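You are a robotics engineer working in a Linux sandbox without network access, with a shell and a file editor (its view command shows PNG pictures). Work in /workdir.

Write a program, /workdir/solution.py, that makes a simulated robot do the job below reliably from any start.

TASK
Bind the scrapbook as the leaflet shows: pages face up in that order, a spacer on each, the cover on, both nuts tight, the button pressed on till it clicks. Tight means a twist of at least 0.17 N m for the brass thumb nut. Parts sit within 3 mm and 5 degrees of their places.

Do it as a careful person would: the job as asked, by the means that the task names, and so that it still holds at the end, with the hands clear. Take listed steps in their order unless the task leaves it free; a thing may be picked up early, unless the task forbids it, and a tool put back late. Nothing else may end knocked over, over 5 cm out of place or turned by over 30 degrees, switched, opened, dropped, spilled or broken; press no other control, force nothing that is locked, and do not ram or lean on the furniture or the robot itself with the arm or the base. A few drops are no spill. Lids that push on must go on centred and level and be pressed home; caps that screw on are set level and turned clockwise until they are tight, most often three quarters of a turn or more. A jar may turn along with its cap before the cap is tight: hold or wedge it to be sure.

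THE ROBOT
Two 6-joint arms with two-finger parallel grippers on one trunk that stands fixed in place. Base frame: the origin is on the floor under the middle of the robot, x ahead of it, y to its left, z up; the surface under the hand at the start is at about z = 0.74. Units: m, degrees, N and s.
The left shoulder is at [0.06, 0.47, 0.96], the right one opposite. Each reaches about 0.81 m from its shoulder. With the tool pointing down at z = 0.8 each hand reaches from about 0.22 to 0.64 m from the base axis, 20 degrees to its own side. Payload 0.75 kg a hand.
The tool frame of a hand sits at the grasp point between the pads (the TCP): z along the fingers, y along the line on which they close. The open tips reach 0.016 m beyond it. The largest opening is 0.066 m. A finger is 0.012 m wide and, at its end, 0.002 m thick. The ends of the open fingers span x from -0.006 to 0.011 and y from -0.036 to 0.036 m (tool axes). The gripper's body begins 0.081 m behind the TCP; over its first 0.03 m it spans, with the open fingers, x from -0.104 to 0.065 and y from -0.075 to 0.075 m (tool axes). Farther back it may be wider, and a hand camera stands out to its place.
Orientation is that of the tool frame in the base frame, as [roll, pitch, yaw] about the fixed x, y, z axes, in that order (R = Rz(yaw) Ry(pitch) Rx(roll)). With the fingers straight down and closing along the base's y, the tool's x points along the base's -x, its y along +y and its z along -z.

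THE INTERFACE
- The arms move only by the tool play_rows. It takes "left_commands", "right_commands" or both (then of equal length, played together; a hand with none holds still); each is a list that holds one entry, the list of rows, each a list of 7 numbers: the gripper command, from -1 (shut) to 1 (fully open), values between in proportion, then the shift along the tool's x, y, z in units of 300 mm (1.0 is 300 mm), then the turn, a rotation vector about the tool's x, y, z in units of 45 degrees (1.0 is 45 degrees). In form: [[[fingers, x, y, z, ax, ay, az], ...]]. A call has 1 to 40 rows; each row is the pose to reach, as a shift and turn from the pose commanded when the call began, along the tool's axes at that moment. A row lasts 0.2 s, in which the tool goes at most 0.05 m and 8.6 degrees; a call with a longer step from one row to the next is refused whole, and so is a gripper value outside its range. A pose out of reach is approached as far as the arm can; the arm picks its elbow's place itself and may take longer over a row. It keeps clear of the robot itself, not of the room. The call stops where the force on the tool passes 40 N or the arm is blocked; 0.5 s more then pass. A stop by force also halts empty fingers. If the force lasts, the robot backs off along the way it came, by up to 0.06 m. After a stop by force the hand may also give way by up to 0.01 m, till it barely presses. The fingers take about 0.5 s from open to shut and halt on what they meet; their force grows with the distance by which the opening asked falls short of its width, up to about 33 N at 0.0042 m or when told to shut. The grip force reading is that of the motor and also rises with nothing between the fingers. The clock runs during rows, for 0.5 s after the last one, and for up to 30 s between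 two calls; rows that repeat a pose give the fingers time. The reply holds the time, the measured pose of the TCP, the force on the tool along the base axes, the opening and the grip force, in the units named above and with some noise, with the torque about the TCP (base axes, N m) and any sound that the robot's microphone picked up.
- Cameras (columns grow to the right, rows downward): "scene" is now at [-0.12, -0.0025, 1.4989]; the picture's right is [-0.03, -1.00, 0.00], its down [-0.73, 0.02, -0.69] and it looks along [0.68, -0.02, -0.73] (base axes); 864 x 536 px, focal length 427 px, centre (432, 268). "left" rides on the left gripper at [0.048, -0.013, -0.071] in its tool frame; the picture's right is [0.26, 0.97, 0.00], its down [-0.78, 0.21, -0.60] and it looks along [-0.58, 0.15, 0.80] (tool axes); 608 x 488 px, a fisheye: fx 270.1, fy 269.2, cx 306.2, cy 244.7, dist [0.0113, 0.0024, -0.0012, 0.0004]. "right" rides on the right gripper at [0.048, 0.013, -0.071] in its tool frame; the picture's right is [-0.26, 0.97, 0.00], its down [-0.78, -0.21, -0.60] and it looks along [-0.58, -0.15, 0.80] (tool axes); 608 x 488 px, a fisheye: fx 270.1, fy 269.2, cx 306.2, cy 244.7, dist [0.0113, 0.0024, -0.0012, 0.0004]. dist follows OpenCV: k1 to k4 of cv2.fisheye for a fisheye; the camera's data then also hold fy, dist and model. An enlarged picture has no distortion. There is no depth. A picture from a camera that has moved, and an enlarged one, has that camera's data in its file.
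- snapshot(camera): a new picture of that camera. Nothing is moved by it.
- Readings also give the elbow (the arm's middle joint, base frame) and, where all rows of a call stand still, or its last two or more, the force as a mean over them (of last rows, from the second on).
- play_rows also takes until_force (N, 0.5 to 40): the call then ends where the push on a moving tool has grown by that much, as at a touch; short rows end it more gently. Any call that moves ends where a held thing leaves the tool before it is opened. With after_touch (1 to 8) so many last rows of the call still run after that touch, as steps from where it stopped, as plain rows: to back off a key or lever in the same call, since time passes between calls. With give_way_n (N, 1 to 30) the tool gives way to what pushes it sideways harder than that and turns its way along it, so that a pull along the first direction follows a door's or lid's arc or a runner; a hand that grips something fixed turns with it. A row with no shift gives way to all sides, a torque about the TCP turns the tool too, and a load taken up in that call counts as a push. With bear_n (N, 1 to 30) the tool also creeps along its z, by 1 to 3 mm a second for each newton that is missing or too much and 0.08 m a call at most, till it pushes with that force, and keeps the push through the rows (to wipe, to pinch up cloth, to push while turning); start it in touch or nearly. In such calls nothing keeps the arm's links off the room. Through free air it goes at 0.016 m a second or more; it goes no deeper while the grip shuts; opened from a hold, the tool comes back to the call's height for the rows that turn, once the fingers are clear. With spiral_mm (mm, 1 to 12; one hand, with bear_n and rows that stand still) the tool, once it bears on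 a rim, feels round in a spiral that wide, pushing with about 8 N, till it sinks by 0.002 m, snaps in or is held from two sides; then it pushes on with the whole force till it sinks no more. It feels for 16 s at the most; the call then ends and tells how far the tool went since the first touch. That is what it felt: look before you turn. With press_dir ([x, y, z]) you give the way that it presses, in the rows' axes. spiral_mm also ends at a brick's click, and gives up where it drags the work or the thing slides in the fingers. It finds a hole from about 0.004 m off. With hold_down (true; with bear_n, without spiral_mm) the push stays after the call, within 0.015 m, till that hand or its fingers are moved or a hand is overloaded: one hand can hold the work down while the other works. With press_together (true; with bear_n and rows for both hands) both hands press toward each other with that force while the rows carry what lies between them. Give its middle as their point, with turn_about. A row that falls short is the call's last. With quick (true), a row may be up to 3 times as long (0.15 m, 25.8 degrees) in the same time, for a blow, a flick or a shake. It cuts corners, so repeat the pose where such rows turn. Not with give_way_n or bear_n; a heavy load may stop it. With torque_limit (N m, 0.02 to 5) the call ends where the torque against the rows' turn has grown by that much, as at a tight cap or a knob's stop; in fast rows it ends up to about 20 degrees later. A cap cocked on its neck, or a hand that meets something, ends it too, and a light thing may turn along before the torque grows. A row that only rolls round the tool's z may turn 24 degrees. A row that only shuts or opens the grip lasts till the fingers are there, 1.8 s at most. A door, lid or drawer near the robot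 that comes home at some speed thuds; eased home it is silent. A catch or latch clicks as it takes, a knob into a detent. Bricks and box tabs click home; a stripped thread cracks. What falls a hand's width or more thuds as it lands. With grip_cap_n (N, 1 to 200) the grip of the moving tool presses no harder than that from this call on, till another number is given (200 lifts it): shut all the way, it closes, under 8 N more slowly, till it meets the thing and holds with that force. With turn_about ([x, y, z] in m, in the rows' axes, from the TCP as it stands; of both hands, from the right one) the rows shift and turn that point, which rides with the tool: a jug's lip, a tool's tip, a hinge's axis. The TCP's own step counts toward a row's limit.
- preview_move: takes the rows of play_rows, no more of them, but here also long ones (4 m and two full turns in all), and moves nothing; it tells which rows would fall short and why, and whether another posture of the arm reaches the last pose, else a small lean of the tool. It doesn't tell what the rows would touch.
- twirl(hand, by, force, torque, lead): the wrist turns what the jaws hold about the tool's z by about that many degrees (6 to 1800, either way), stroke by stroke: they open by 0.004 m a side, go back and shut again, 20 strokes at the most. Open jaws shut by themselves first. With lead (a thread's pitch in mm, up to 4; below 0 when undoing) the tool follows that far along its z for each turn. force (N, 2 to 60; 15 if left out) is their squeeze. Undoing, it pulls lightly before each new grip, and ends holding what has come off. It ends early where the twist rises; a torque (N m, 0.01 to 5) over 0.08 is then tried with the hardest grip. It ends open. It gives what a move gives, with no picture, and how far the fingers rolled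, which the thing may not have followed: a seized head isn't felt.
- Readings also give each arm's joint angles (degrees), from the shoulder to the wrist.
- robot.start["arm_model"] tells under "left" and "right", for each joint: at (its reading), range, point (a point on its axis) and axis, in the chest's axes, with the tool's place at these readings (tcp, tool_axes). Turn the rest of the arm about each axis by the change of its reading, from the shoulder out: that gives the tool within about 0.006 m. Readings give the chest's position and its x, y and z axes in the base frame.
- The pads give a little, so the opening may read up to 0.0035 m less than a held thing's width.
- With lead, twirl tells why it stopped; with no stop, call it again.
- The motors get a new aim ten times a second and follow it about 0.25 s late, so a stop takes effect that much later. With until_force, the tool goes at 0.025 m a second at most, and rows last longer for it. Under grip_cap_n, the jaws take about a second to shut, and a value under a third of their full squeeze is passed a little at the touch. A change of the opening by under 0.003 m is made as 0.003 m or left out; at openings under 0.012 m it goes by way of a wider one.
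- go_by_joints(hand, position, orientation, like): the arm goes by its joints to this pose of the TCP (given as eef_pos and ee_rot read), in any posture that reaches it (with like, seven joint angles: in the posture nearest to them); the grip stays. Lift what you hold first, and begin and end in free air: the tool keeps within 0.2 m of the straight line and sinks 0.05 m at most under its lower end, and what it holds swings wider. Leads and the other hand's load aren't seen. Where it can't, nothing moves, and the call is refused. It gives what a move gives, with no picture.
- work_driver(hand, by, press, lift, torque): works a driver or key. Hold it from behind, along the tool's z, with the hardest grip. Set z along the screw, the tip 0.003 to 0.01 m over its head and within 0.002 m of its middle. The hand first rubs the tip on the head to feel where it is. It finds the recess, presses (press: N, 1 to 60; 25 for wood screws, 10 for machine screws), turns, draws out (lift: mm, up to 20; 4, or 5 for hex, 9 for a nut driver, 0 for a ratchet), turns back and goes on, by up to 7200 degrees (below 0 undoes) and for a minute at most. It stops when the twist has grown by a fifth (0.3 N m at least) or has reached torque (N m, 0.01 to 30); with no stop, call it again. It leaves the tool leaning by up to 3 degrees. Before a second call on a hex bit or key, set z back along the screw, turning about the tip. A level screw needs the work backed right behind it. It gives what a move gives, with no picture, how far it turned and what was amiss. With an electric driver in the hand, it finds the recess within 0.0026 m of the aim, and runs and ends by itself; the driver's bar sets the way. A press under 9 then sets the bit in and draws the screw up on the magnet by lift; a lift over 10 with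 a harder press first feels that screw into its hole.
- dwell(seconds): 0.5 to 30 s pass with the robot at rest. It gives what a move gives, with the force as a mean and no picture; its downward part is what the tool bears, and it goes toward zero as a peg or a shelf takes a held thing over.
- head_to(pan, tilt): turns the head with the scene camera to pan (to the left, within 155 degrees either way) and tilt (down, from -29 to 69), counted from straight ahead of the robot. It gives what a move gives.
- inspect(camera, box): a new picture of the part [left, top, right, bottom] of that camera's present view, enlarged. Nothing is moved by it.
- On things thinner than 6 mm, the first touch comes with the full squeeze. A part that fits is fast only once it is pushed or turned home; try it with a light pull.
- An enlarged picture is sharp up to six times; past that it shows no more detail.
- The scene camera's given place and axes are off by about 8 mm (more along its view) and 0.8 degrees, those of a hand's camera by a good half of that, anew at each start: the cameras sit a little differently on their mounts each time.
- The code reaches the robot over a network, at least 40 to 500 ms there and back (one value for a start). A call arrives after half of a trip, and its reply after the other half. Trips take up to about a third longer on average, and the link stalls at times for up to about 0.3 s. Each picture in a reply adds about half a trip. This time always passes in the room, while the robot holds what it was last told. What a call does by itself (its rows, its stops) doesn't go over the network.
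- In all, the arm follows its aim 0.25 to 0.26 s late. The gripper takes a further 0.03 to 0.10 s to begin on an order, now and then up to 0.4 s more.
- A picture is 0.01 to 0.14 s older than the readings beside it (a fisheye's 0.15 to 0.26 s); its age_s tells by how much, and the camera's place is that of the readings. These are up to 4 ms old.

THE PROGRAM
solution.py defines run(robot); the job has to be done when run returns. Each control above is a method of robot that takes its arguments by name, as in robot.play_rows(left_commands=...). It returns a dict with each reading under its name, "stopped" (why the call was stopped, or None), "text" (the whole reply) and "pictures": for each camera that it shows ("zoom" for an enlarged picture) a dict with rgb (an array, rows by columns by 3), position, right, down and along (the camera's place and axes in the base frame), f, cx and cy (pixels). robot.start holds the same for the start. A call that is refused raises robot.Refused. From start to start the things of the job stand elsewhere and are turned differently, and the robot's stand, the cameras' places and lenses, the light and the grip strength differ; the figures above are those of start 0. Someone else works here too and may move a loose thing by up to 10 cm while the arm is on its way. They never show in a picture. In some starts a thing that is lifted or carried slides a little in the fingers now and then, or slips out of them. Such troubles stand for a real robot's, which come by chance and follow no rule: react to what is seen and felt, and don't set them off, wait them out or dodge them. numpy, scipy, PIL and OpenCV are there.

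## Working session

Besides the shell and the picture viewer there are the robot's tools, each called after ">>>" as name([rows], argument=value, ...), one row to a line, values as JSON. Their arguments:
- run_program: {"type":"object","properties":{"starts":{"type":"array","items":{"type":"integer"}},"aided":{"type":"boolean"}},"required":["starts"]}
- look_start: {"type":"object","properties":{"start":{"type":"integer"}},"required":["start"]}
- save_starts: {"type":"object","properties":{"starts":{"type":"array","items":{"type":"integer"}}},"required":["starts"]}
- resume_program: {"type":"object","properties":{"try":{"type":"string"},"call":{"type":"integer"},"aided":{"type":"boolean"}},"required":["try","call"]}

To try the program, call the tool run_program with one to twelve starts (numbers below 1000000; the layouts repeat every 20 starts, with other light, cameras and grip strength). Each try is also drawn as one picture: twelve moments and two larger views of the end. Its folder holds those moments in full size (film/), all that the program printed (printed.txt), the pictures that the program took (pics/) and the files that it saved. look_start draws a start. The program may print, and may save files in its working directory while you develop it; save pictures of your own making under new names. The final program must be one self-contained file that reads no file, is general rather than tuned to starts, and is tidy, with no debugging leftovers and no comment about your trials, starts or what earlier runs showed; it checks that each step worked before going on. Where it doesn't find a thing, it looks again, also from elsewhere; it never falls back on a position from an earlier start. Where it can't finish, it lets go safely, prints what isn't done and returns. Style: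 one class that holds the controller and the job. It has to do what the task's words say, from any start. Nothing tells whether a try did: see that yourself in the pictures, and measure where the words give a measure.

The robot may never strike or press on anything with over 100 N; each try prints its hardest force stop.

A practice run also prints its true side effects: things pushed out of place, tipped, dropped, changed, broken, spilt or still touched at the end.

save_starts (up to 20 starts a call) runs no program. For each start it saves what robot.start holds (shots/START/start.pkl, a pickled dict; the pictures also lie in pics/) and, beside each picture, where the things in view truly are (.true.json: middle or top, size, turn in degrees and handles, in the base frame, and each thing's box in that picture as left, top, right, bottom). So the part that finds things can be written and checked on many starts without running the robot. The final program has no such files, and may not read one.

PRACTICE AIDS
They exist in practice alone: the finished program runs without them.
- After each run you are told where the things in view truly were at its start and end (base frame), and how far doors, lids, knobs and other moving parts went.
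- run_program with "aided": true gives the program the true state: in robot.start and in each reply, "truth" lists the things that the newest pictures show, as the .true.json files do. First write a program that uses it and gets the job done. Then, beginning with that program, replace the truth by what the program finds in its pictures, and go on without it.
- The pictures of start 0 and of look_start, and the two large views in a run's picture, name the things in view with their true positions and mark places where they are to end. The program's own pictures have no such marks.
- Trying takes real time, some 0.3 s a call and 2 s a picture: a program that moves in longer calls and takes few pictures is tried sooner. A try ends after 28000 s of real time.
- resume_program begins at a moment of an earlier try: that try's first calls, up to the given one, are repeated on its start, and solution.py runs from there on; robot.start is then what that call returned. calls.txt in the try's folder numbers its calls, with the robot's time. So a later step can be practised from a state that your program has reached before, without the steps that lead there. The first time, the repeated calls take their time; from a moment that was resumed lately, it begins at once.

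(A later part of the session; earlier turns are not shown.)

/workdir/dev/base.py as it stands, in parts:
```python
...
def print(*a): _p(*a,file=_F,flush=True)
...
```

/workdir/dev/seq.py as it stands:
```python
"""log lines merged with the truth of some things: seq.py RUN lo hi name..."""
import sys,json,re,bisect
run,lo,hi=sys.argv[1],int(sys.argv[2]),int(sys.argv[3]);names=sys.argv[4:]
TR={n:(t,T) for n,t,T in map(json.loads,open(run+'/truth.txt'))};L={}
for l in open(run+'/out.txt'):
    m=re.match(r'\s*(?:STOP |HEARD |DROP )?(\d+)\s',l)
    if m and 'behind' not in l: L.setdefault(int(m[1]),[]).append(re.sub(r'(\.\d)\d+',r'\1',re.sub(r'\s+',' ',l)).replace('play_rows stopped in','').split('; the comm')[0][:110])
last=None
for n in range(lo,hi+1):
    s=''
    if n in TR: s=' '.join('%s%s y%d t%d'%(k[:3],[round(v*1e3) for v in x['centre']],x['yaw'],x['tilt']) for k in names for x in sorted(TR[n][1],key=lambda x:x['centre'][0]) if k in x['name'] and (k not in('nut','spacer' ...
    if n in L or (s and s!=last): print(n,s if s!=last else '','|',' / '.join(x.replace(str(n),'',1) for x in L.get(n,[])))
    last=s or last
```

```bash
cd /workdir; awk '$1>=575 || /STOP|DROP/' runs/039_start124/out.txt | grep -v "^checkpoint\|^wall\|^calib" | cut -c1-230 | tail -60
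```

```text
631   lowered l miss [-0.2 -0.2  0.2] [0.1 0.  0.3]  F [ 2. -1.  2.] gap 37.6 D 456
635   held nut sh 0.89 n 40 at [322.1 428.5 829.4] d [-0.   0.3  0.2] [ 0.1 -0.   0. ]
640   laid l miss [-1.4 -0.3  0.1] [0.3 0.4 0.1]  F [ 1. -0.  2.] gap 23.2 D 245
642   choose cover [inf inf inf]
642   choose cover [inf inf]
642   choose cover [inf inf]
642   choose nut [1.2 inf]
642   hop nut left [414.8 228.1 764. ] [454.4 411.  764. ]
  STOP 646 play_rows stopped in row 8 (left hand): the force on the tool passed its limit at 42 N (the readings are from after the stop); the commanded pose is now the measured one
646   behind , [-0.0005, 0.0001, 1.0]] head pan, tilt: [0.0, 48.0] stops so far: 1, the hardest at 42 N stopped in row 8 (left hand): the force on the tool passed its limit at 42 N (the readings are from after the stop); the comma
  STOP 647 play_rows stopped in row 6 (left hand): the force on the tool passed its limit at 47 N (the readings are from after the stop); the commanded pose is now the measured one
647   behind , [-0.0005, 0.0001, 1.0]] head pan, tilt: [0.0, 48.0] stops so far: 2, the hardest at 47 N stopped in row 6 (left hand): the force on the tool passed its limit at 47 N (the readings are from after the stop); the comma
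  STOP 648 play_rows stopped in row 5 (left hand): the force on the tool passed its limit at 49 N (the readings are from after the stop); the commanded pose is now the measured one
648   behind , [-0.0005, 0.0001, 1.0]] head pan, tilt: [0.0, 48.0] stops so far: 3, the hardest at 49 N stopped in row 5 (left hand): the force on the tool passed its limit at 49 N (the readings are from after the stop); the comma
  STOP 649 play_rows stopped in row 5 (left hand): the force on the tool passed its limit at 51 N (the readings are from after the stop); the commanded pose is now the measured one
649   behind , [-0.0004, 0.0001, 1.0]] head pan, tilt: [0.0, 48.0] stops so far: 4, the hardest at 51 N stopped in row 5 (left hand): the force on the tool passed its limit at 51 N (the readings are from after the stop); the comma
  STOP 650 play_rows stopped in row 4 (left hand): the force on the tool passed its limit at 58 N (the readings are from after the stop); the commanded pose is now the measured one
650   behind , [-0.0004, 0.0001, 1.0]] head pan, tilt: [0.0, 48.0] stops so far: 5, the hardest at 58 N stopped in row 4 (left hand): the force on the tool passed its limit at 58 N (the readings are from after the stop); the comma
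652   sight nut sh 0.94 n 60 at [414.5 227.6 764.2] d [-0.3 -0.6  0.2] [-0.8  0.2 -0. ]
657   lowered l miss [-0.7  3.  -0.4] [1.1 1.3 1. ]  F [ 1. -1.  4.] gap 37.2 D 388
661   held nut sh 0.93 n 43 at [458.3 409.6 833. ] d [0.5 0.8 0.6] [ 0.2 -0.1  0. ]
666   laid l miss [ 0.8 -0.2  0.6] [ 0.1 -0.1  0.2]  F [-4.  2.  4.] gap 23.2 D 343
668   choose cover [inf inf inf]
668   choose cover [inf inf]
668   choose cover [inf inf]
672 survey t 1395 [445.5 161. ] 0.2 gr0 re0 bl0 ye0 pi0 co1 sp0 nu2 bu1 
672   choose cover [inf inf inf]
672   choose cover [inf inf]
672   choose cover [inf inf]
675 survey t 1395 [445.5 161. ] 0.2 gr0 re0 bl0 ye0 pi0 co1 sp0 nu2 bu1 
675   choose cover [inf inf inf]
675   choose cover [inf inf]
675   choose cover [inf inf]
678 survey t 1395 [445.5 161. ] 0.2 gr0 re0 bl0 ye0 pi0 co1 sp0 nu2 bu1 
678   choose cover [inf inf inf]
678   choose cover [inf inf]
678   choose cover [inf inf]
681 survey t 1395 [445.5 161. ] 0.2 gr0 re0 bl0 ye0 pi0 co1 sp0 nu2 bu1 
681   choose cover [inf inf inf]
681   choose cover [inf inf]
681   choose cover [inf inf]
684 survey t 1395 [445.5 161. ] 0.2 gr0 re0 bl0 ye0 pi0 co1 sp0 nu2 bu1 
684   choose cover [inf inf inf]
684   choose cover [inf inf]
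684   choose cover [inf inf]
687 survey t 1395 [445.5 161. ] 0.2 gr0 re0 bl0 ye0 pi0 co1 sp0 nu2 bu1 
687   choose cover [inf inf inf]
687   choose cover [inf inf]
687   choose cover [inf inf]
690 survey t 1395 [445.5 161. ] 0.2 gr0 re0 bl0 ye0 pi0 co1 sp0 nu2 bu1 
690   choose cover [inf inf inf]
690   choose cover [inf inf]
690   choose cover [inf inf]
693 survey t 1395 [445.5 161. ] 0.2 gr0 re0 bl0 ye0 pi0 co1 sp0 nu2 bu1 
693   choose cover [inf inf inf]
693   choose cover [inf inf]
693   choose cover [inf inf]
696 survey t 1395 [445.5 161. ] 0.2 gr0 re0 bl0 ye0 pi0 co0 sp0 nu2 bu1 
EXC 696 the cover could not be picked up
['the cover could not be picked up', 'not fitted: 1 cover, 2 nut, 1 button']
```

```bash
cd /workdir; ls runs/039_start129/*survey* runs/039_start124/*survey* runs/039_start128/*survey* runs/039_start131/*survey* | tr '\n' ' '; python3 - <<'E'
import cv2,numpy as np
ims=[cv2.imread(p) for p in ['runs/039_start129/d553_survey.jpg','runs/039_start124/d588_survey.jpg','runs/039_start124/d672_survey.jpg','runs/039_start128/d245_survey.jpg','runs/039_start128/d259_survey.jpg','runs/039_start131/d149_survey.jpg']]
print([i.shape for i in ims])
c=[i[:536,500:1500] for i in ims]
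cv2.imwrite('/tmp/m.png',np.vstack([np.hstack(c[0:2]),np.hstack(c[2:4]),np.hstack(c[4:6])]))
E
```

```text
runs/039_start124/d006_survey.jpg runs/039_start124/d088_survey.jpg runs/039_start124/d108_survey.jpg runs/039_start124/d214_survey.jpg runs/039_start124/d588_survey.jpg runs/039_start124/d602_survey.jpg runs/039_start124/d672_survey.jpg runs/039_start124/d675_survey.jpg runs/039_start124/d678_survey.jpg runs/039_start124/d681_survey.jpg runs/039_start124/d684_survey.jpg runs/039_start124/d687_survey.jpg runs/039_start124/d690_survey.jpg runs/039_start124/d693_survey.jpg runs/039_start124/d696_survey.jpg runs/039_start128/d006_survey.jpg runs/039_start128/d083_survey.jpg runs/039_start128/d245_survey.jpg runs/039_start128/d259_survey.jpg runs/039_start128/d262_survey.jpg runs/039_start128/d265_survey.jpg runs/039_start128/d274_survey.jpg runs/039_start128/d277_survey.jpg runs/039_start128/d280_survey.jpg runs/039_start128/d288_survey.jpg runs/039_start128/d291_survey.jpg runs/039_start128/d294_survey.jpg runs/039_start128/d297_survey.jpg runs/039_start128/d300_survey.jpg runs/039_start128/d304_survey.jpg runs/039_start128/d307_survey.jpg runs/039_start128/d310_survey.jpg runs/039_start129/d006_survey.jpg runs/039_start129/d071_survey.jpg runs/039_start129/d093_survey.jpg runs/039_start129/d109_survey.jpg runs/039_start129/d139_survey.jpg runs/039_start129/d216_survey.jpg runs/039_start129/d314_survey.jpg runs/039_start129/d425_survey.jpg runs/039_start129/d468_survey.jpg runs/039_start129/d553_survey.jpg runs/039_start129/d619_survey.jpg runs/039_start129/d622_survey.jpg runs/039_start129/d625_survey.jpg runs/039_start129/d628_survey.jpg runs/039_start129/d631_survey.jpg runs/039_start129/d634_survey.jpg runs/039_start129/d637_survey.jpg runs/039_start129/d640_survey.jpg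 runs/039_start129/d643_survey.jpg runs/039_start131/d005_survey.jpg runs/039_start131/d082_survey.jpg runs/039_start131/d149_survey.jpg runs/039_start131/d151_survey.jpg runs/039_start131/d153_survey.jpg runs/039_start131/d155_survey.jpg runs/039_start131/d157_survey.jpg runs/039_start131/d159_survey.jpg runs/039_start131/d161_survey.jpg runs/039_start131/d163_survey.jpg runs/039_start131/d165_survey.jpg runs/039_start131/d167_survey.jpg runs/039_start131/d169_survey.jpg runs/039_start131/d171_survey.jpg runs/039_start131/d173_survey.jpg [(536, 2592, 3), (536, 2592, 3), (536, 2592, 3), (536, 2592, 3), (536, 2592, 3), (536, 1728, 3)]
```

View /tmp/m.png

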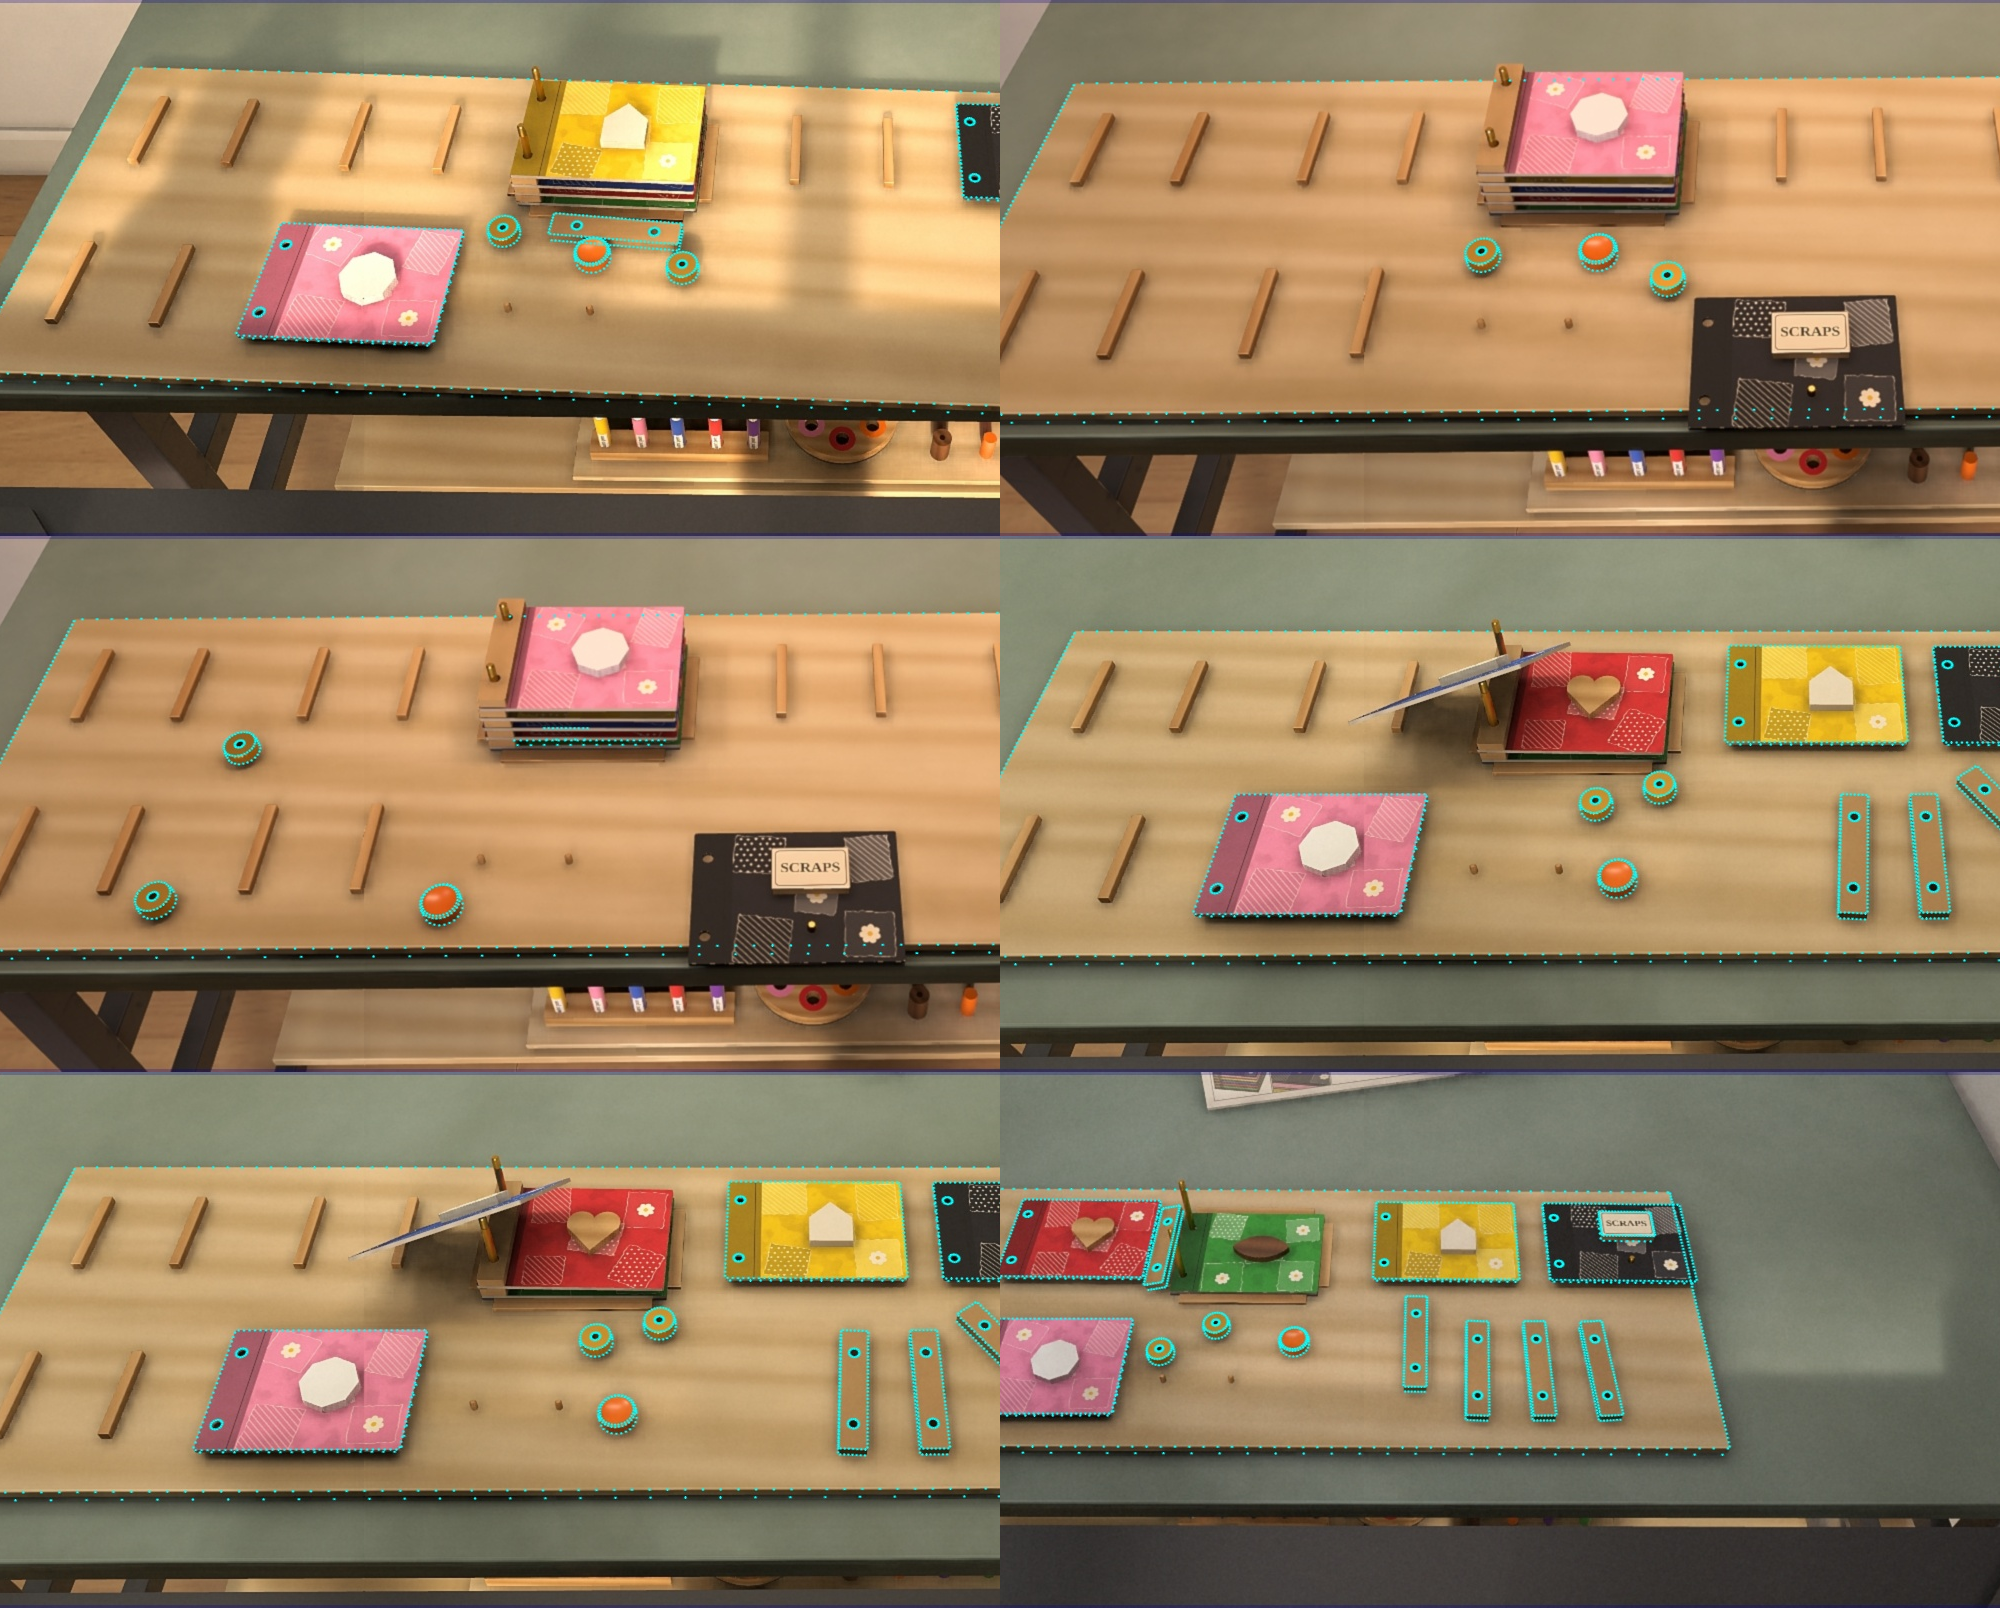

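```bash
cd /workdir; for s in 121 122; do echo == $s; grep -n "passed its limit" -B7 -A3 runs/039_start$s/out.txt | grep -v behind | cut -c1-190; done; sed -n 640,652p runs/039_start124/calls.txt 2>/dev/null | cut -c1-300; ls runs/039_start124 | grep -v "^d[0-9]" | tr '\n' ' '
```

```text
== 121
341-923   held button sh 0.85 n 39 at [477.3 153.2 838. ] d [ 0.5 -0.1 -1.4] [0.1 0.2 0. ]
342-926   at tips l miss [ 0.3 -0.8 -5.3] [-0.   0.1  0. ]  F [-2.  1.  2.] gap 24.3 D 548
343-929   threaded l miss [-0.9 -0.   0.3] [0.1 0.5 0.1]  F [ 2. -2.  3.] gap 24.3 D 547
344-930   held button sh 0.90 n 37 at [477.3 152.7 825.7] d [-0.4  0.2  1.5] [ 0.  -0.1  0. ]
345-931   press l miss [-0.1 -0.1  2. ] [ 0.1  0.1 -0. ]  F [ 2. -2.  5.] gap 24.3 D 547
347-  HEARD 933 snap
348:  STOP 933 play_rows stopped in row 7 (left hand): the force on the tool passed its limit at 48 N (the readings are from after the stop); the commanded pose is now the measured one
350-937   sight button sh 0.82 n 64 at [478.1 151.8 823.8] d [ 1.2 -0.6  1.3] [ 0.1  0.2 -0. ]
351-checkpoint button 937 t 1935.8
352-wall 05:48:11
353:  STOP 939 play_rows stopped in row 8 (left hand): the force on the tool passed its limit at 43 N (the readings are from after the stop); the commanded pose is now the measured one
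355-948   straddle l miss [1.  0.4 1.7] [ 0.4  0.9 -0.1]  F [-5.  2.  1.] gap 34.2 D 552
356-PROBE 1  180/-144 308/-144 350/-145 268/-145 180/-145 139/-146 86/-146 115/-146 sag 2.0
357-971   straddle l miss [0.5 0.  0.5] [ 0.1  0.  -0.3]  F [-1.  0.  1.] gap 33.8 D 504
== 122
342-868   choose button [6.8 inf]
343-868   choose button [6.8 inf]
344-868   hop button left [476.9 155.2 822.7] [447.6 439.6 761. ]
345-873   sight button sh 0.61 n 49 at [476.4 154.5 822.6] d [-0.5 -0.8 -0. ] [-0.1  0.  -0. ]
346-878   lowered l miss [-0.6  0.1 -0.4] [-0.4 -0.2 -0.4]  F [ 0. -1.  2.] gap 40.0 D 474
347-882   SLID button sh 0.66 n 33 at [440.5 433.9 829.5] d [ 2.8 -1.   4.7] [ 2.6 -2.3  0.1]
348-892   laid l miss [-2.2  0.7 -1.3] [ 0.4  1.2 -0.2]  F [-5.  2. 23.] gap 24.1 D 344
349:  STOP 893 play_rows stopped in row 1 (left hand): the force on the tool passed its limit at 40 N (the readings are from after the stop); the commanded pose is now the measured one
351-894   choose button [ 0.  0. inf]
352-899   sight button sh 0.76 n 60 at [442.  444.  760.9] d [-5.6  4.4 -0.1] [-0.1  0.   0. ]
353-902   sight button sh 0.84 n 66 at [441.8 444.  761. ] d [-0.2 -0.1  0.1] [-0.1  0.1  0. ]
640 1328.7 s play_rows
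641 1330.5 s play_rows
642 1332.4 s play_rows
643 1339.5 s play_rows
644 1342.2 s play_rows
645 1345.1 s play_rows
646 1347.5 s play_rows
647 1349.5 s play_rows
648 1351.5 s play_rows
649 1353.3 s play_rows
650 1355.1 s play_rows
651 1356.3 s play_rows
652 1356.7 s snapshot
begin.ckpt book.ckpt cal.ckpt calls.txt end.ckpt film film.png gathered.ckpt out.txt pics printed.txt s04.ckpt s12.ckpt s15.ckpt s23.ckpt s26.ckpt s34.ckpt s37.ckpt s45.ckpt s48.ckpt s56.ckpt solution.py truth.txt 
```

```bash
cd /workdir; grep -h "PROBE\|REMEASURE\|book moved" runs/039_start*/out.txt | cut -c1-160; grep -h "tighten" runs/039_start*/out.txt | cut -c1-130 | head -70
```

```text
REMEASURE s56 [-0.7 -1.9  0.3  0.   0.  -0.3]
PROBE 1  283/49 206/49 150/49 111/49 180/49 378/49 360/47 413/46 sag 1.1
PROBE 0  180/-10 124/-11 71/-11 127/-11 283/-11 307/-14 416/-16 446/-19 sag 0.5
REMEASURE nuts [-1.6  0.9  0.2  0.   0.  -0.2]
PROBE 1  180/-144 308/-144 350/-145 268/-145 180/-145 139/-146 86/-146 115/-146 sag 2.0
PROBE 0  278/72 205/71 218/71 157/71 67/71 95/71 332/70 345/68 sag 1.8
REMEASURE s15 [-0.   0.5  0.1  0.   0.  -0.1]
PROBE 0  219/154 249/151 269/149 361/146 299/144 391/144 131/143 122/143 sag 2.5
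PROBE 1  157/142 126/142 66/142 86/142 285/141 295/139 378/137 358/134 sag 3.0
REMEASURE s37 [ 0.3  0.3 -0.5  0.   0.   0.3]
PROBE 0  163/-168 133/-168 123/-168 33/-168 54/-168 104/-168 194/-168 213/-169 sag 0.6
PROBE 1  155/-112 244/-112 204/-113 164/-113 124/-113 72/-113 34/-113 122/-113 sag 1.4
REMEASURE s12 [-0.1 -0.3  0.4  0.   0.   0. ]
REMEASURE s48 [ 0.3 -0.  -0.8  0.   0.  -0.1]
PROBE 1  97/155 216/155 292/154 251/154 176/154 188/153 115/153 47/153 sag 1.3
PROBE 0  222/71 159/71 108/71 128/71 53/71 104/71 189/70 280/70 sag 1.4
REMEASURE s48 [ 0.3 -0.5 -0.5  0.   0.  -0.2]
REMEASURE s12 [-0.3 -1.6 -0.4  0.   0.  -0.1]
PROBE 0  249/-148 383/-149 348/-152 375/-155 280/-155 249/-156 205/-156 165/-156 sag 1.6
PROBE 1  17/-123 76/-123 180/-123 292/-124 345/-126 304/-128 222/-128 194/-128 sag 2.1
REMEASURE s15 [ 0.3  0.5 -0.1  0.   0.  -0.5]
REMEASURE s12 [-1.   0.6 -0.3  0.   0.  -0.2]
PROBE 1  161/173 125/173 107/173 194/173 306/173 361/172 395/169 357/168 sag 1.1
PROBE 0  79/27 106/27 245/26 317/26 325/24 310/23 289/23 213/23 sag 1.1
727   tighten 12.277139105546532 [  0.  178.3 128.2 178.  318.7] sag 1.033445631922425
827   tighten -1.1668743435126687 [  0.  191.4 187.  115.5 152.4 270.3 387.1] sag 1.0839871813097535
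845   tighten 24.845589403983137 [  0.  190.4 104.8 157.  263.6 324.9] sag 0.22487826747952244
864   tighten 1.7791642936709287 [  0.  247.5 215.9  67.4 181.9 233.7 366.8] sag 0.5161845629456652
713   tighten -5.664468188024557 [  0.  230.8 203.3 150.7  94.5 271.1 374.9] sag 0.6504580681592209
837   tighten 30.98764560053644 [  0.  253.7 334.8] sag -0.09255693523502195
859   tighten 7.248034050314277 [  0.  198.1  99.7 181.4 234.9 286.9 331.4] sag 2.5348859998856055
877   tighten 11.219231084051486 [  0.  241.6 302.6] sag 0.9964011964845865
728   tighten -0.6289634595684837 [  0.  290.5 220.5 250.5 190.6  89.9 220.1 300.1] sag 0.9589832993996961
799   tighten 46.02541080501761 [  0.  146.1  84.8  64.6 171.7 303.6] sag 1.2778844184740956
817   tighten 32.56101745692311 [  0.  255.9 347.9] sag 1.246931533813611
837   tighten -5.602733856257158 [  0.  205.2 134.7 123.1 192.9 387.4] sag 0.37121745797119576
765   tighten 11.964887130478907 [  0.  146.1  98.5  58.2  67.8 128.1 147.1 277.4 277.4 179.6 119. ] sag 2.081803484349165
833   tighten 26.430362182398664 [  0.  182.8 173.3  93.5  93.2  -7.7  74.1  74.  202.5 221.9 203.8] sag 1.7155704374041125
865   tighten 13.563058944824224 [  0.  226.4 206.6 137.3  66.4  96.7  36.4 106.4 186.9 226.6 196.1] sag 0.6319472440454721
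889   tighten 2.953017074815399 [  0.  177.1  75.9  37.2 237.  256.9 109.   38.7  75.9 216.3 126.6] sag 1.7638640108922354
912   tighten 5.645082321638164 [  0.  212.7 203.  244.8 205.4 101.9  22.2  16.3 106.7 234.9 264. ] sag 2.220769981233217
695   tighten 33.81546554251003 [  0.  125.5  96.8  35.1  81.7 147.3 274.  349.3] sag 0.8774571560433708
792   tighten 20.195586661764384 [  0.  215.  230.2 243.3 171.8 160.4  76.8  80.5 118.4 200.5 223.4] sag 0.7582960827400287
812   tighten 3.4537943191840457 [  0.  166.5 135.3 130.3  59.6 128.1 211.1 299.6 352.9] sag 0.22425650892665683
834   tighten 4.623985565817031 [  0.  146.1 234.2 236.5 235.7 154.9 127.2  99.9 115.3 151.4 322.7] sag 0.7000497363189861
697   tighten 9.493164641196696 [  0.  247.  225.4 113.4 109.  115.9 265.2 287.1 359.2] sag 0.6000071885324809
775   tighten 29.541612955325135 [  0.   76.3 209.9 269.8 309. ] sag 1.1065737987163704
791   tighten -6.31931636305022 [  0.  276.6 343.9] sag 1.2981742899027537
808   tighten 20.66721390714418 [  0.   -9.2 134.4 227.  308. ] sag 1.5013042757718864
683   tighten -4.057681829597803 [  0.  146.7 243.8 282.4 329.9] sag 1.295204339388345
759   tighten 40.564514915792294 [  0.   89.9 135.  162.8 201.1 227.1 235.8 145.2  73.4  56.9  10.3] sag 0.8568297474232933
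781   tighten 33.37397584568243 [  0.   73.  165.9 270.5 328.1] sag 0.580680323785665
803   tighten 9.125530568377423 [  0.  102.9  84.6 162.5 245.9 285.7 299.3 343. ] sag 0.6554388890559482
```

```bash
cd /workdir; sed -n 338,356p runs/039_start121/out.txt | cut -c1-330; sed -n 926,941p runs/039_start121/calls.txt; python3 dev/seq.py runs/039_start121 918 942 button | cut -c1-200; grep -h "press \|HEARD" runs/039_start1[23]*/out.txt | cut -c1-110 | tail -50
```

```text
910   lowered l miss [ 0.2 -0.1  1.3] [-0.3 -0.5 -0.2]  F [-8. 10.  1.] gap 39.9 D 584
914   held button sh 0.80 n 37 at [474.7 151.3 865.9] d [ 0.3  0.2 -1. ] [ 0.1  0.2 -0. ]
921   settled l miss [-0.1 -0.7 -0.3] [-0.   0.1  0.2]  F [ 3. -2.  2.] gap 24.3 D 551
923   held button sh 0.85 n 39 at [477.3 153.2 838. ] d [ 0.5 -0.1 -1.4] [0.1 0.2 0. ]
926   at tips l miss [ 0.3 -0.8 -5.3] [-0.   0.1  0. ]  F [-2.  1.  2.] gap 24.3 D 548
929   threaded l miss [-0.9 -0.   0.3] [0.1 0.5 0.1]  F [ 2. -2.  3.] gap 24.3 D 547
930   held button sh 0.90 n 37 at [477.3 152.7 825.7] d [-0.4  0.2  1.5] [ 0.  -0.1  0. ]
931   press l miss [-0.1 -0.1  2. ] [ 0.1  0.1 -0. ]  F [ 2. -2.  5.] gap 24.3 D 547
932   behind 86.5, -2.5] right_elbow: [0.0061, -0.468, 1.261] left joints allow a turn about the tool's z of: [180.0, -170.0] chest position: [-0.0001, 0.0, 0.9602] chest axes: [[1.0, 0.0, 0.0001], [0.0, 1.0, 0.0], [-0.0001, 0.0, 1.0]] head pan, tilt: [0.0, 47.9]
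  HEARD 933 snap
  STOP 933 play_rows stopped in row 7 (left hand): the force on the tool passed its limit at 48 N (the readings are from after the stop); the commanded pose is now the measured one
933   behind 2, 0.0, 1.0]] head pan, tilt: [0.0, 47.9] heard: snap stops so far: 1, the hardest at 48 N stopped in row 7 (left hand): the force on the tool passed its limit at 48 N (the readings are from after the stop); the commanded pose is now the measured one
937   sight button sh 0.82 n 64 at [478.1 151.8 823.8] d [ 1.2 -0.6  1.3] [ 0.1  0.2 -0. ]
checkpoint button 937 t 1935.8
wall 05:48:11
  STOP 939 play_rows stopped in row 8 (left hand): the force on the tool passed its limit at 43 N (the readings are from after the stop); the commanded pose is now the measured one
939   behind 0, 0.0], [0.0, 0.0, 1.0]] head pan, tilt: [0.0, 47.9] stops so far: 2, the hardest at 48 N stopped in row 8 (left hand): the force on the tool passed its limit at 43 N (the readings are from after the stop); the commanded pose is now the measured one
948   straddle l miss [1.  0.4 1.7] [ 0.4  0.9 -0.1]  F [-5.  2.  1.] gap 34.2 D 552
PROBE 1  180/-144 308/-144 350/-145 268/-145 180/-145 139/-146 86/-146 115/-146 sag 2.0
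926 1919.2 s play_rows
927 1920.7 s play_rows
928 1922.0 s play_rows
929 1923.4 s play_rows
930 1923.8 s snapshot
931 1925.4 s play_rows
932 1926.9 s play_rows
933 1929.2 s play_rows
934 1931.1 s play_rows
935 1933.1 s play_rows
936 1935.8 s play_rows
937 1936.2 s snapshot
938 1939.0 s play_rows
939 1941.6 s play_rows
940 1944.3 s play_rows
941 1947.3 s play_rows
918 but[483, 138, 832] y-169 t0 | 
919 but[484, 137, 835] y-169 t0 | 
920 but[483, 137, 833] y-169 t0 | 
921 but[484, 139, 835] y-169 t0 |  settled l miss [-0.1 -0.7 -0.3] [-0. 0.1 0.2] F [ 3. -2. 2.] gap 24.3 D 551 
923  |  held button sh 0.8 n 39 at [477.3 153.2 838. ] d [ 0.5 -0.1 -1.4] [0.1 0.2 0. ] 
924 but[485, 138, 833] y-169 t0 | 
925 but[484, 138, 830] y-169 t0 | 
926 but[483, 139, 826] y-169 t0 |  at tips l miss [ 0.3 -0.8 -5.3] [-0. 0.1 0. ] F [-2. 1. 2.] gap 24.3 D 548 
927 but[484, 138, 823] y-169 t0 | 
928 but[484, 138, 822] y-169 t1 | 
929 but[484, 138, 821] y-169 t1 |  threaded l miss [-0.9 -0. 0.3] [0.1 0.5 0.1] F [ 2. -2. 3.] gap 24.3 D 547 
930  |  held button sh 0.9 n 37 at [477.3 152.7 825.7] d [-0.4 0.2 1.5] [ 0. -0.1 0. ] 
931 but[484, 138, 819] y-169 t1 |  press l miss [-0.1 -0.1 2. ] [ 0.1 0.1 -0. ] F [ 2. -2. 5.] gap 24.3 D 547 
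932 but[485, 138, 819] y-169 t1 | 
933 but[486, 136, 816] y-167 t1 |  HEARD  snap  /  STOP   row 7 (left hand): the force on the tool passed its limit at 48 N (the readings are from after the 
934 but[486, 137, 817] y-167 t0 | 
935 but[486, 137, 818] y-167 t0 | 
937  |  sight button sh 0.8 n 64 at [478.1 151.8 823.8] d [ 1.2 -0.6 1.3] [ 0.1 0.2 -0. ] 
938 but[486, 136, 817] y-167 t1 | 
939 but[485, 137, 818] y-167 t0 |  STOP   row 8 (left hand): the force on the tool passed its limit at 43 N (the readings are from after the 
940 but[486, 136, 817] y-167 t1 | 
941 but[486, 137, 818] y-167 t0 | 
  HEARD 222 thud
  HEARD 897 snap
897   press l miss [-0.  -0.5  1.1] [0.  0.1 0. ]  F [0. 0. 9.] gap 24.8 D 536
931   press l miss [-0.1 -0.1  2. ] [ 0.1  0.1 -0. ]  F [ 2. -2.  5.] gap 24.3 D 547
  HEARD 933 snap
  HEARD 273 thud
924   press l miss [-0.4  0.2  0.2] [0.1 0.1 0. ]  F [ 2. -1.  9.] gap 24.9 D 540
  HEARD 925 snap
925   press l miss [-0.2 -0.1  1.3] [0.1 0.1 0. ]  F [ 0.  1. 14.] gap 24.9 D 539
945   press l miss [-0.4  0.2  0.2] [0.  0.1 0. ]  F [0. 2. 9.] gap 25.1 D 539
  HEARD 946 snap
946   press l miss [-0.5 -0.1  1.4] [0.1 0.3 0. ]  F [ 1. -0. 12.] gap 24.9 D 538
  HEARD 580 thud
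868   press l miss [0.  0.  0.1] [ 0. -0.  0.]  F [-4.  3.  3.] gap 24.5 D 531
869   press l miss [-0.8  0.2  0. ] [0.1 0.1 0. ]  F [-2.  0.  6.] gap 24.5 D 531
  HEARD 870 snap
870   press l miss [-0.6  0.1  1.4] [0.1 0.2 0. ]  F [ 1. -0. 12.] gap 24.5 D 530
  HEARD 850 snap
850   press l miss [ 0.1 -0.1  1. ] [0.1 0.1 0. ]  F [ 1. -1.  8.] gap 24.5 D 549
  HEARD 305 thud
841   press l miss [-0.1  0.   0.3] [-0. -0.  0.]  F [-3.  3.  3.] gap 24.7 D 537
842   press l miss [-0.7  0.7  0.7] [0.1 0.2 0. ]  F [-5.  3.  5.] gap 24.7 D 537
843   press l miss [-0.9  0.9  0.8] [0.1 0.3 0. ]  F [-1.  0.  8.] gap 24.7 D 537
  HEARD 844 snap
844   press l miss [-0.8  0.9  1.6] [0.3 0.4 0.1]  F [ 2. -2. 14.] gap 24.7 D 536
```

```bash
cd /workdir; cat runs/039_start124/printed.txt | head; grep -h behind runs/0[23]*/out.txt | grep -v "stopped in row" | wc -l;  grep -l behind runs/0[23]*/out.txt | wc -l
```

```text
Not done: the cover could not be picked up; not fitted: 1 cover, 2 nut, 1 button.
12
34
```

```bash
cd /workdir; cat src/00_geom.py src/20_calib.py
```

```text
"""Binds the scrapbook: stacks pages and spacers on the posts, adds the cover, the nuts and the button."""
from itertools import permutations
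from types import SimpleNamespace as Record

import cv2
import numpy as np
from scipy.optimize import least_squares
from scipy.spatial.transform import Rotation

HANDS = ('left', 'right')
JOINTS = [0, 1, 3, 4, 5, 6]
MM = 0.001
DEG = np.pi / 180
ROW = np.array([0.3] * 3 + [45 * DEG] * 3)

Unfinished = RuntimeError


# ---------------------------------------------------------------- poses

def pose(position=(0, 0, 0), turn=(0, 0, 0)):
    """4 x 4 pose from a position and a rotation vector or matrix."""
    out = np.eye(4)
    turn = np.asarray(turn, float)
    out[:3, :3] = turn if turn.ndim == 2 else cv2.Rodrigues(turn)[0]
    out[:3, 3] = position
    return out


def step(twist):
    return pose(twist[:3], twist[3:])


def twist_of(frame):
    skew = np.array([frame[2, 1] - frame[1, 2], frame[0, 2] - frame[2, 0], frame[1, 0] - frame[0, 1]]) / 2
    sine, cosine = np.linalg.norm(skew), (np.trace(frame[:3, :3]) - 1) / 2
    if cosine < 0:
        return np.r_[frame[:3, 3], Rotation.from_matrix(frame[:3, :3]).as_rotvec()]
    return np.r_[frame[:3, 3], skew * (np.arctan2(sine, cosine) / sine if sine > 1e-12 else 1)]


def inverse(frame):
    return pose(-frame[:3, :3].T @ frame[:3, 3], frame[:3, :3].T)


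def carry(frame, points):
    return np.asarray(points) @ frame[:3, :3].T + frame[:3, 3]


def shifted(frame, x=0.0, y=0.0, z=0.0):
    """The frame moved along the base axes."""
    return pose((x, y, z)) @ frame


def flat(position, yaw):
    return pose(position, (0, 0, yaw))


def yaw_of(frame):
    return np.arctan2(frame[1, 0] - frame[0, 1], frame[0, 0] + frame[1, 1])


def tilt_of(frame):
    return np.arccos(np.clip(frame[2, 2], -1, 1))


def wrapped(angle, period=2 * np.pi):
    return (angle + period / 2) % period - period / 2


def squared_up(axes):
    u, _, v = np.linalg.svd(np.array(axes, float))
    return u @ v


def hand_down(position, yaw=0.0, lean=0.0):
    """Tool pose with the fingers down, leaning so that they point towards the yaw."""
    return flat(position, yaw) @ pose(turn=(0, np.pi - lean, 0))


def between(start, end, part):
    change = twist_of(inverse(start) @ end)
    return start @ step(change * part)


# ---------------------------------------------------------------- kinematics

def chain(arm, q):
    """Tool pose and Jacobian of the arm model at the joint angles q."""
    frame, axes, points = np.eye(4), [], []
    for axis, point, angle in zip(arm.axes, arm.points, q - arm.home):
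        axes.append(frame[:3, :3] @ axis)
        points.append(carry(frame, point))
        turn = cv2.Rodrigues(axis * angle)[0]
        frame = frame @ pose(point - turn @ point, turn)
    tool = frame @ arm.tool
    axes = np.array(axes)
    return tool, np.vstack([np.cross(axes, tool[:3, 3] - np.array(points)).T, axes.T])


def solve(arm, goal, q):
    """Joint angles near q at which the arm model has the goal pose."""
    q = np.array(q)
    for _ in range(40):
        tool, jacobian = chain(arm, q)
        miss = np.r_[goal[:3, 3] - tool[:3, 3], twist_of(pose(turn=goal[:3, :3] @ tool[:3, :3].T))[3:]]
        if np.abs(miss).max() < 1e-5:
            break
        change = np.linalg.solve(jacobian.T @ jacobian + 1e-5 * np.eye(6), jacobian.T @ miss)
        q += change * min(1, 0.3 / np.abs(change).max())
    return q


def true_tool(arm, q, errors=None):
    """Where the tool truly is at the readings q. The errors: joint offsets, base, camera mount."""
    errors = arm.errors if errors is None else errors
    return arm.base @ step(errors[6:12]) @ inverse(arm.base) @ chain(arm, q + errors[:6])[0]


def true_camera(arm, q, errors=None):
    errors = arm.errors if errors is None else errors
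    return true_tool(arm, q, errors) @ arm.mount @ step(errors[12:18])


def readings_for(arm, goal, q):
    """The readings near q at which the tool truly has the goal pose."""
    nominal = arm.base @ inverse(step(arm.errors[6:12])) @ inverse(arm.base) @ goal
    return solve(arm, nominal, q + arm.errors[:6]) - arm.errors[:6]


def posture_for(arm, goal):
    """The readings, elbow up, at which the tool truly has the goal pose."""
    outward = goal[:2, 3] - arm.base[:2, 3]
    heading = np.arctan2(outward[1], outward[0]) - arm.heading
    q = arm.home + np.r_[heading * arm.axes[0, 2], 0, 0, 0, 0, 0]
    q[5] += yaw_of(inverse(chain(arm, q)[0]) @ goal) * np.sign(arm.axes[5] @ arm.tool[:3, 2])
    return wrapped(readings_for(arm, goal, q))


def camera_pose(picture):
    return pose(picture['position'], squared_up([picture['right'], picture['down'], picture['along']]).T)


def read_pose(reply, hand):
    return pose(reply[hand + '_eef_pos'], Rotation.from_euler('xyz', reply[hand + '_ee_rot'], degrees=True).as_matrix())


def new_arm(start, hand):
    model, chest = start['arm_model'][hand], pose(start['chest position'], squared_up(start['chest axes']).T)
    axes = np.array(model['axis'])[JOINTS] @ chest[:3, :3].T
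    points = carry(chest, np.array(model['point'])[JOINTS])
    tool = chest @ pose(model['tcp'], squared_up(model['tool_axes']).T)
    home = np.radians(model['at'])[JOINTS]
    return Record(hand=hand, side=1 if hand == 'left' else -1, axes=axes / np.linalg.norm(axes, axis=1)[:, None],
                  heading=np.arctan2(*(tool[:3, 3] - points[1])[1::-1]), points=points, tool=tool, home=home, base=pose(points[1]), q=home.copy(), lag=np.zeros(6),
                  limits=np.radians(model['range'])[JOINTS], errors=np.zeros(18), sightings=[], opening=OPEN, load=None,
                  covariance=np.diag(ERROR_SPREAD ** 2),
                  mount=inverse(tool) @ camera_pose(start['pictures'][hand]))


# ---------------------------------------------------------------- calibration of an arm and its camera

ERROR_SPREAD = np.r_[np.full(6, 2.0 * DEG), np.full(3, 0.012), np.full(3, 1.0 * DEG), np.full(3, 0.003),
                     np.full(3, 0.6 * DEG)]
MARK_SPREAD = spread_of(0.7, 0.2, 0.1, 0.2)
UNMODELLED = spread_of(0.3, 0.3, 0.1, 0.1)


def root_of(matrix):
    values, vectors = np.linalg.eigh(matrix)
    return vectors * np.sqrt(np.maximum(values, 0))


def doubt(arm, q, at):
    """Twists by which a thing at that pose may seem off in the arm's picture, as far as the arm is calibrated."""
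    camera = true_camera(arm, q)
    slopes = np.array([twist_of(inverse(at) @ camera @ inverse(true_camera(arm, q, arm.errors + 1e-5 * unit)) @ at)
                       for unit in np.eye(len(arm.errors))]).T / 1e-5
    return root_of(slopes @ arm.covariance @ slopes.T + np.diag(spread_of(1.5, 1.5, 0.3, 0.3) ** 2))


def plain(view):
    """The view without fine patterns and weak edges, for a wide search."""
    rgb = cv2.medianBlur(view.rgb.astype(np.uint8), 11).astype(np.float32)
    return Record(**{**vars(view), 'colour': 0.35 * cv2.GaussianBlur(rgb, (0, 0), 1.0) @ CONTRAST})


def sightings_in(view, arm, marks):
    """How the marks (kind and pose of things at rest) lie before the hand's camera."""
    middle = view.frame @ pose((0, 0, 0.15))
    model = np.vstack([placed(MODELS[kind][MODELS[kind][:, 11] > 0], inverse(middle) @ at) for kind, at in marks])
    whole = fit(plain(view), model, middle, doubt(arm, arm.q, middle), tries=300)
    sightings = []
    for index, (kind, at) in enumerate(marks):
        found = fit(view, MODELS[kind], whole.at @ inverse(middle) @ at, spread_of(1.5, 1.5, 1, 1), tries=10)
        if kind != 'board' and found.share > 0.7 and found.count > 50:
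            covariance = np.linalg.inv(found.information + np.eye(6)) + np.diag(UNMODELLED ** 2)
            sightings.append(Record(q=arm.q.copy(), mark=index, seen=inverse(view.frame) @ found.at,
                                    weight=root_of(np.linalg.inv(covariance)).T))
    return sightings


def calibrate(arm, marks):
    """Fits the arm's errors to its sightings; gives the typical miss that is left, in deviations."""
    used = sorted({sighting.mark for sighting in arm.sightings})
    count = len(ERROR_SPREAD)

    def misses(state):
        places = {index: marks[index][1] @ step(MARK_SPREAD * shift)
                  for index, shift in zip(used, state[count:].reshape(-1, 6))}
        cameras = {tuple(s.q): s.q for s in arm.sightings}
        cameras = {key: true_camera(arm, q, state[:count] * ERROR_SPREAD) for key, q in cameras.items()}
        rows = np.array([s.weight @ twist_of(inverse(cameras[tuple(s.q)] @ s.seen) @ places[s.mark])
                         for s in arm.sightings])
        rows /= (1 + (rows ** 2).sum(axis=1, keepdims=True) / 30) ** 0.25
        return np.r_[rows.ravel(), state]

    result = least_squares(misses, np.r_[arm.errors / ERROR_SPREAD, np.zeros(6 * len(used))], method='lm', ftol=1e-4)
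    arm.errors = result.x[:count] * ERROR_SPREAD
    arm.covariance = np.linalg.inv(result.jac.T @ result.jac)[:count, :count] * np.outer(ERROR_SPREAD, ERROR_SPREAD)
    return np.sqrt(np.mean(result.fun[:6 * len(arm.sightings)] ** 2))
```

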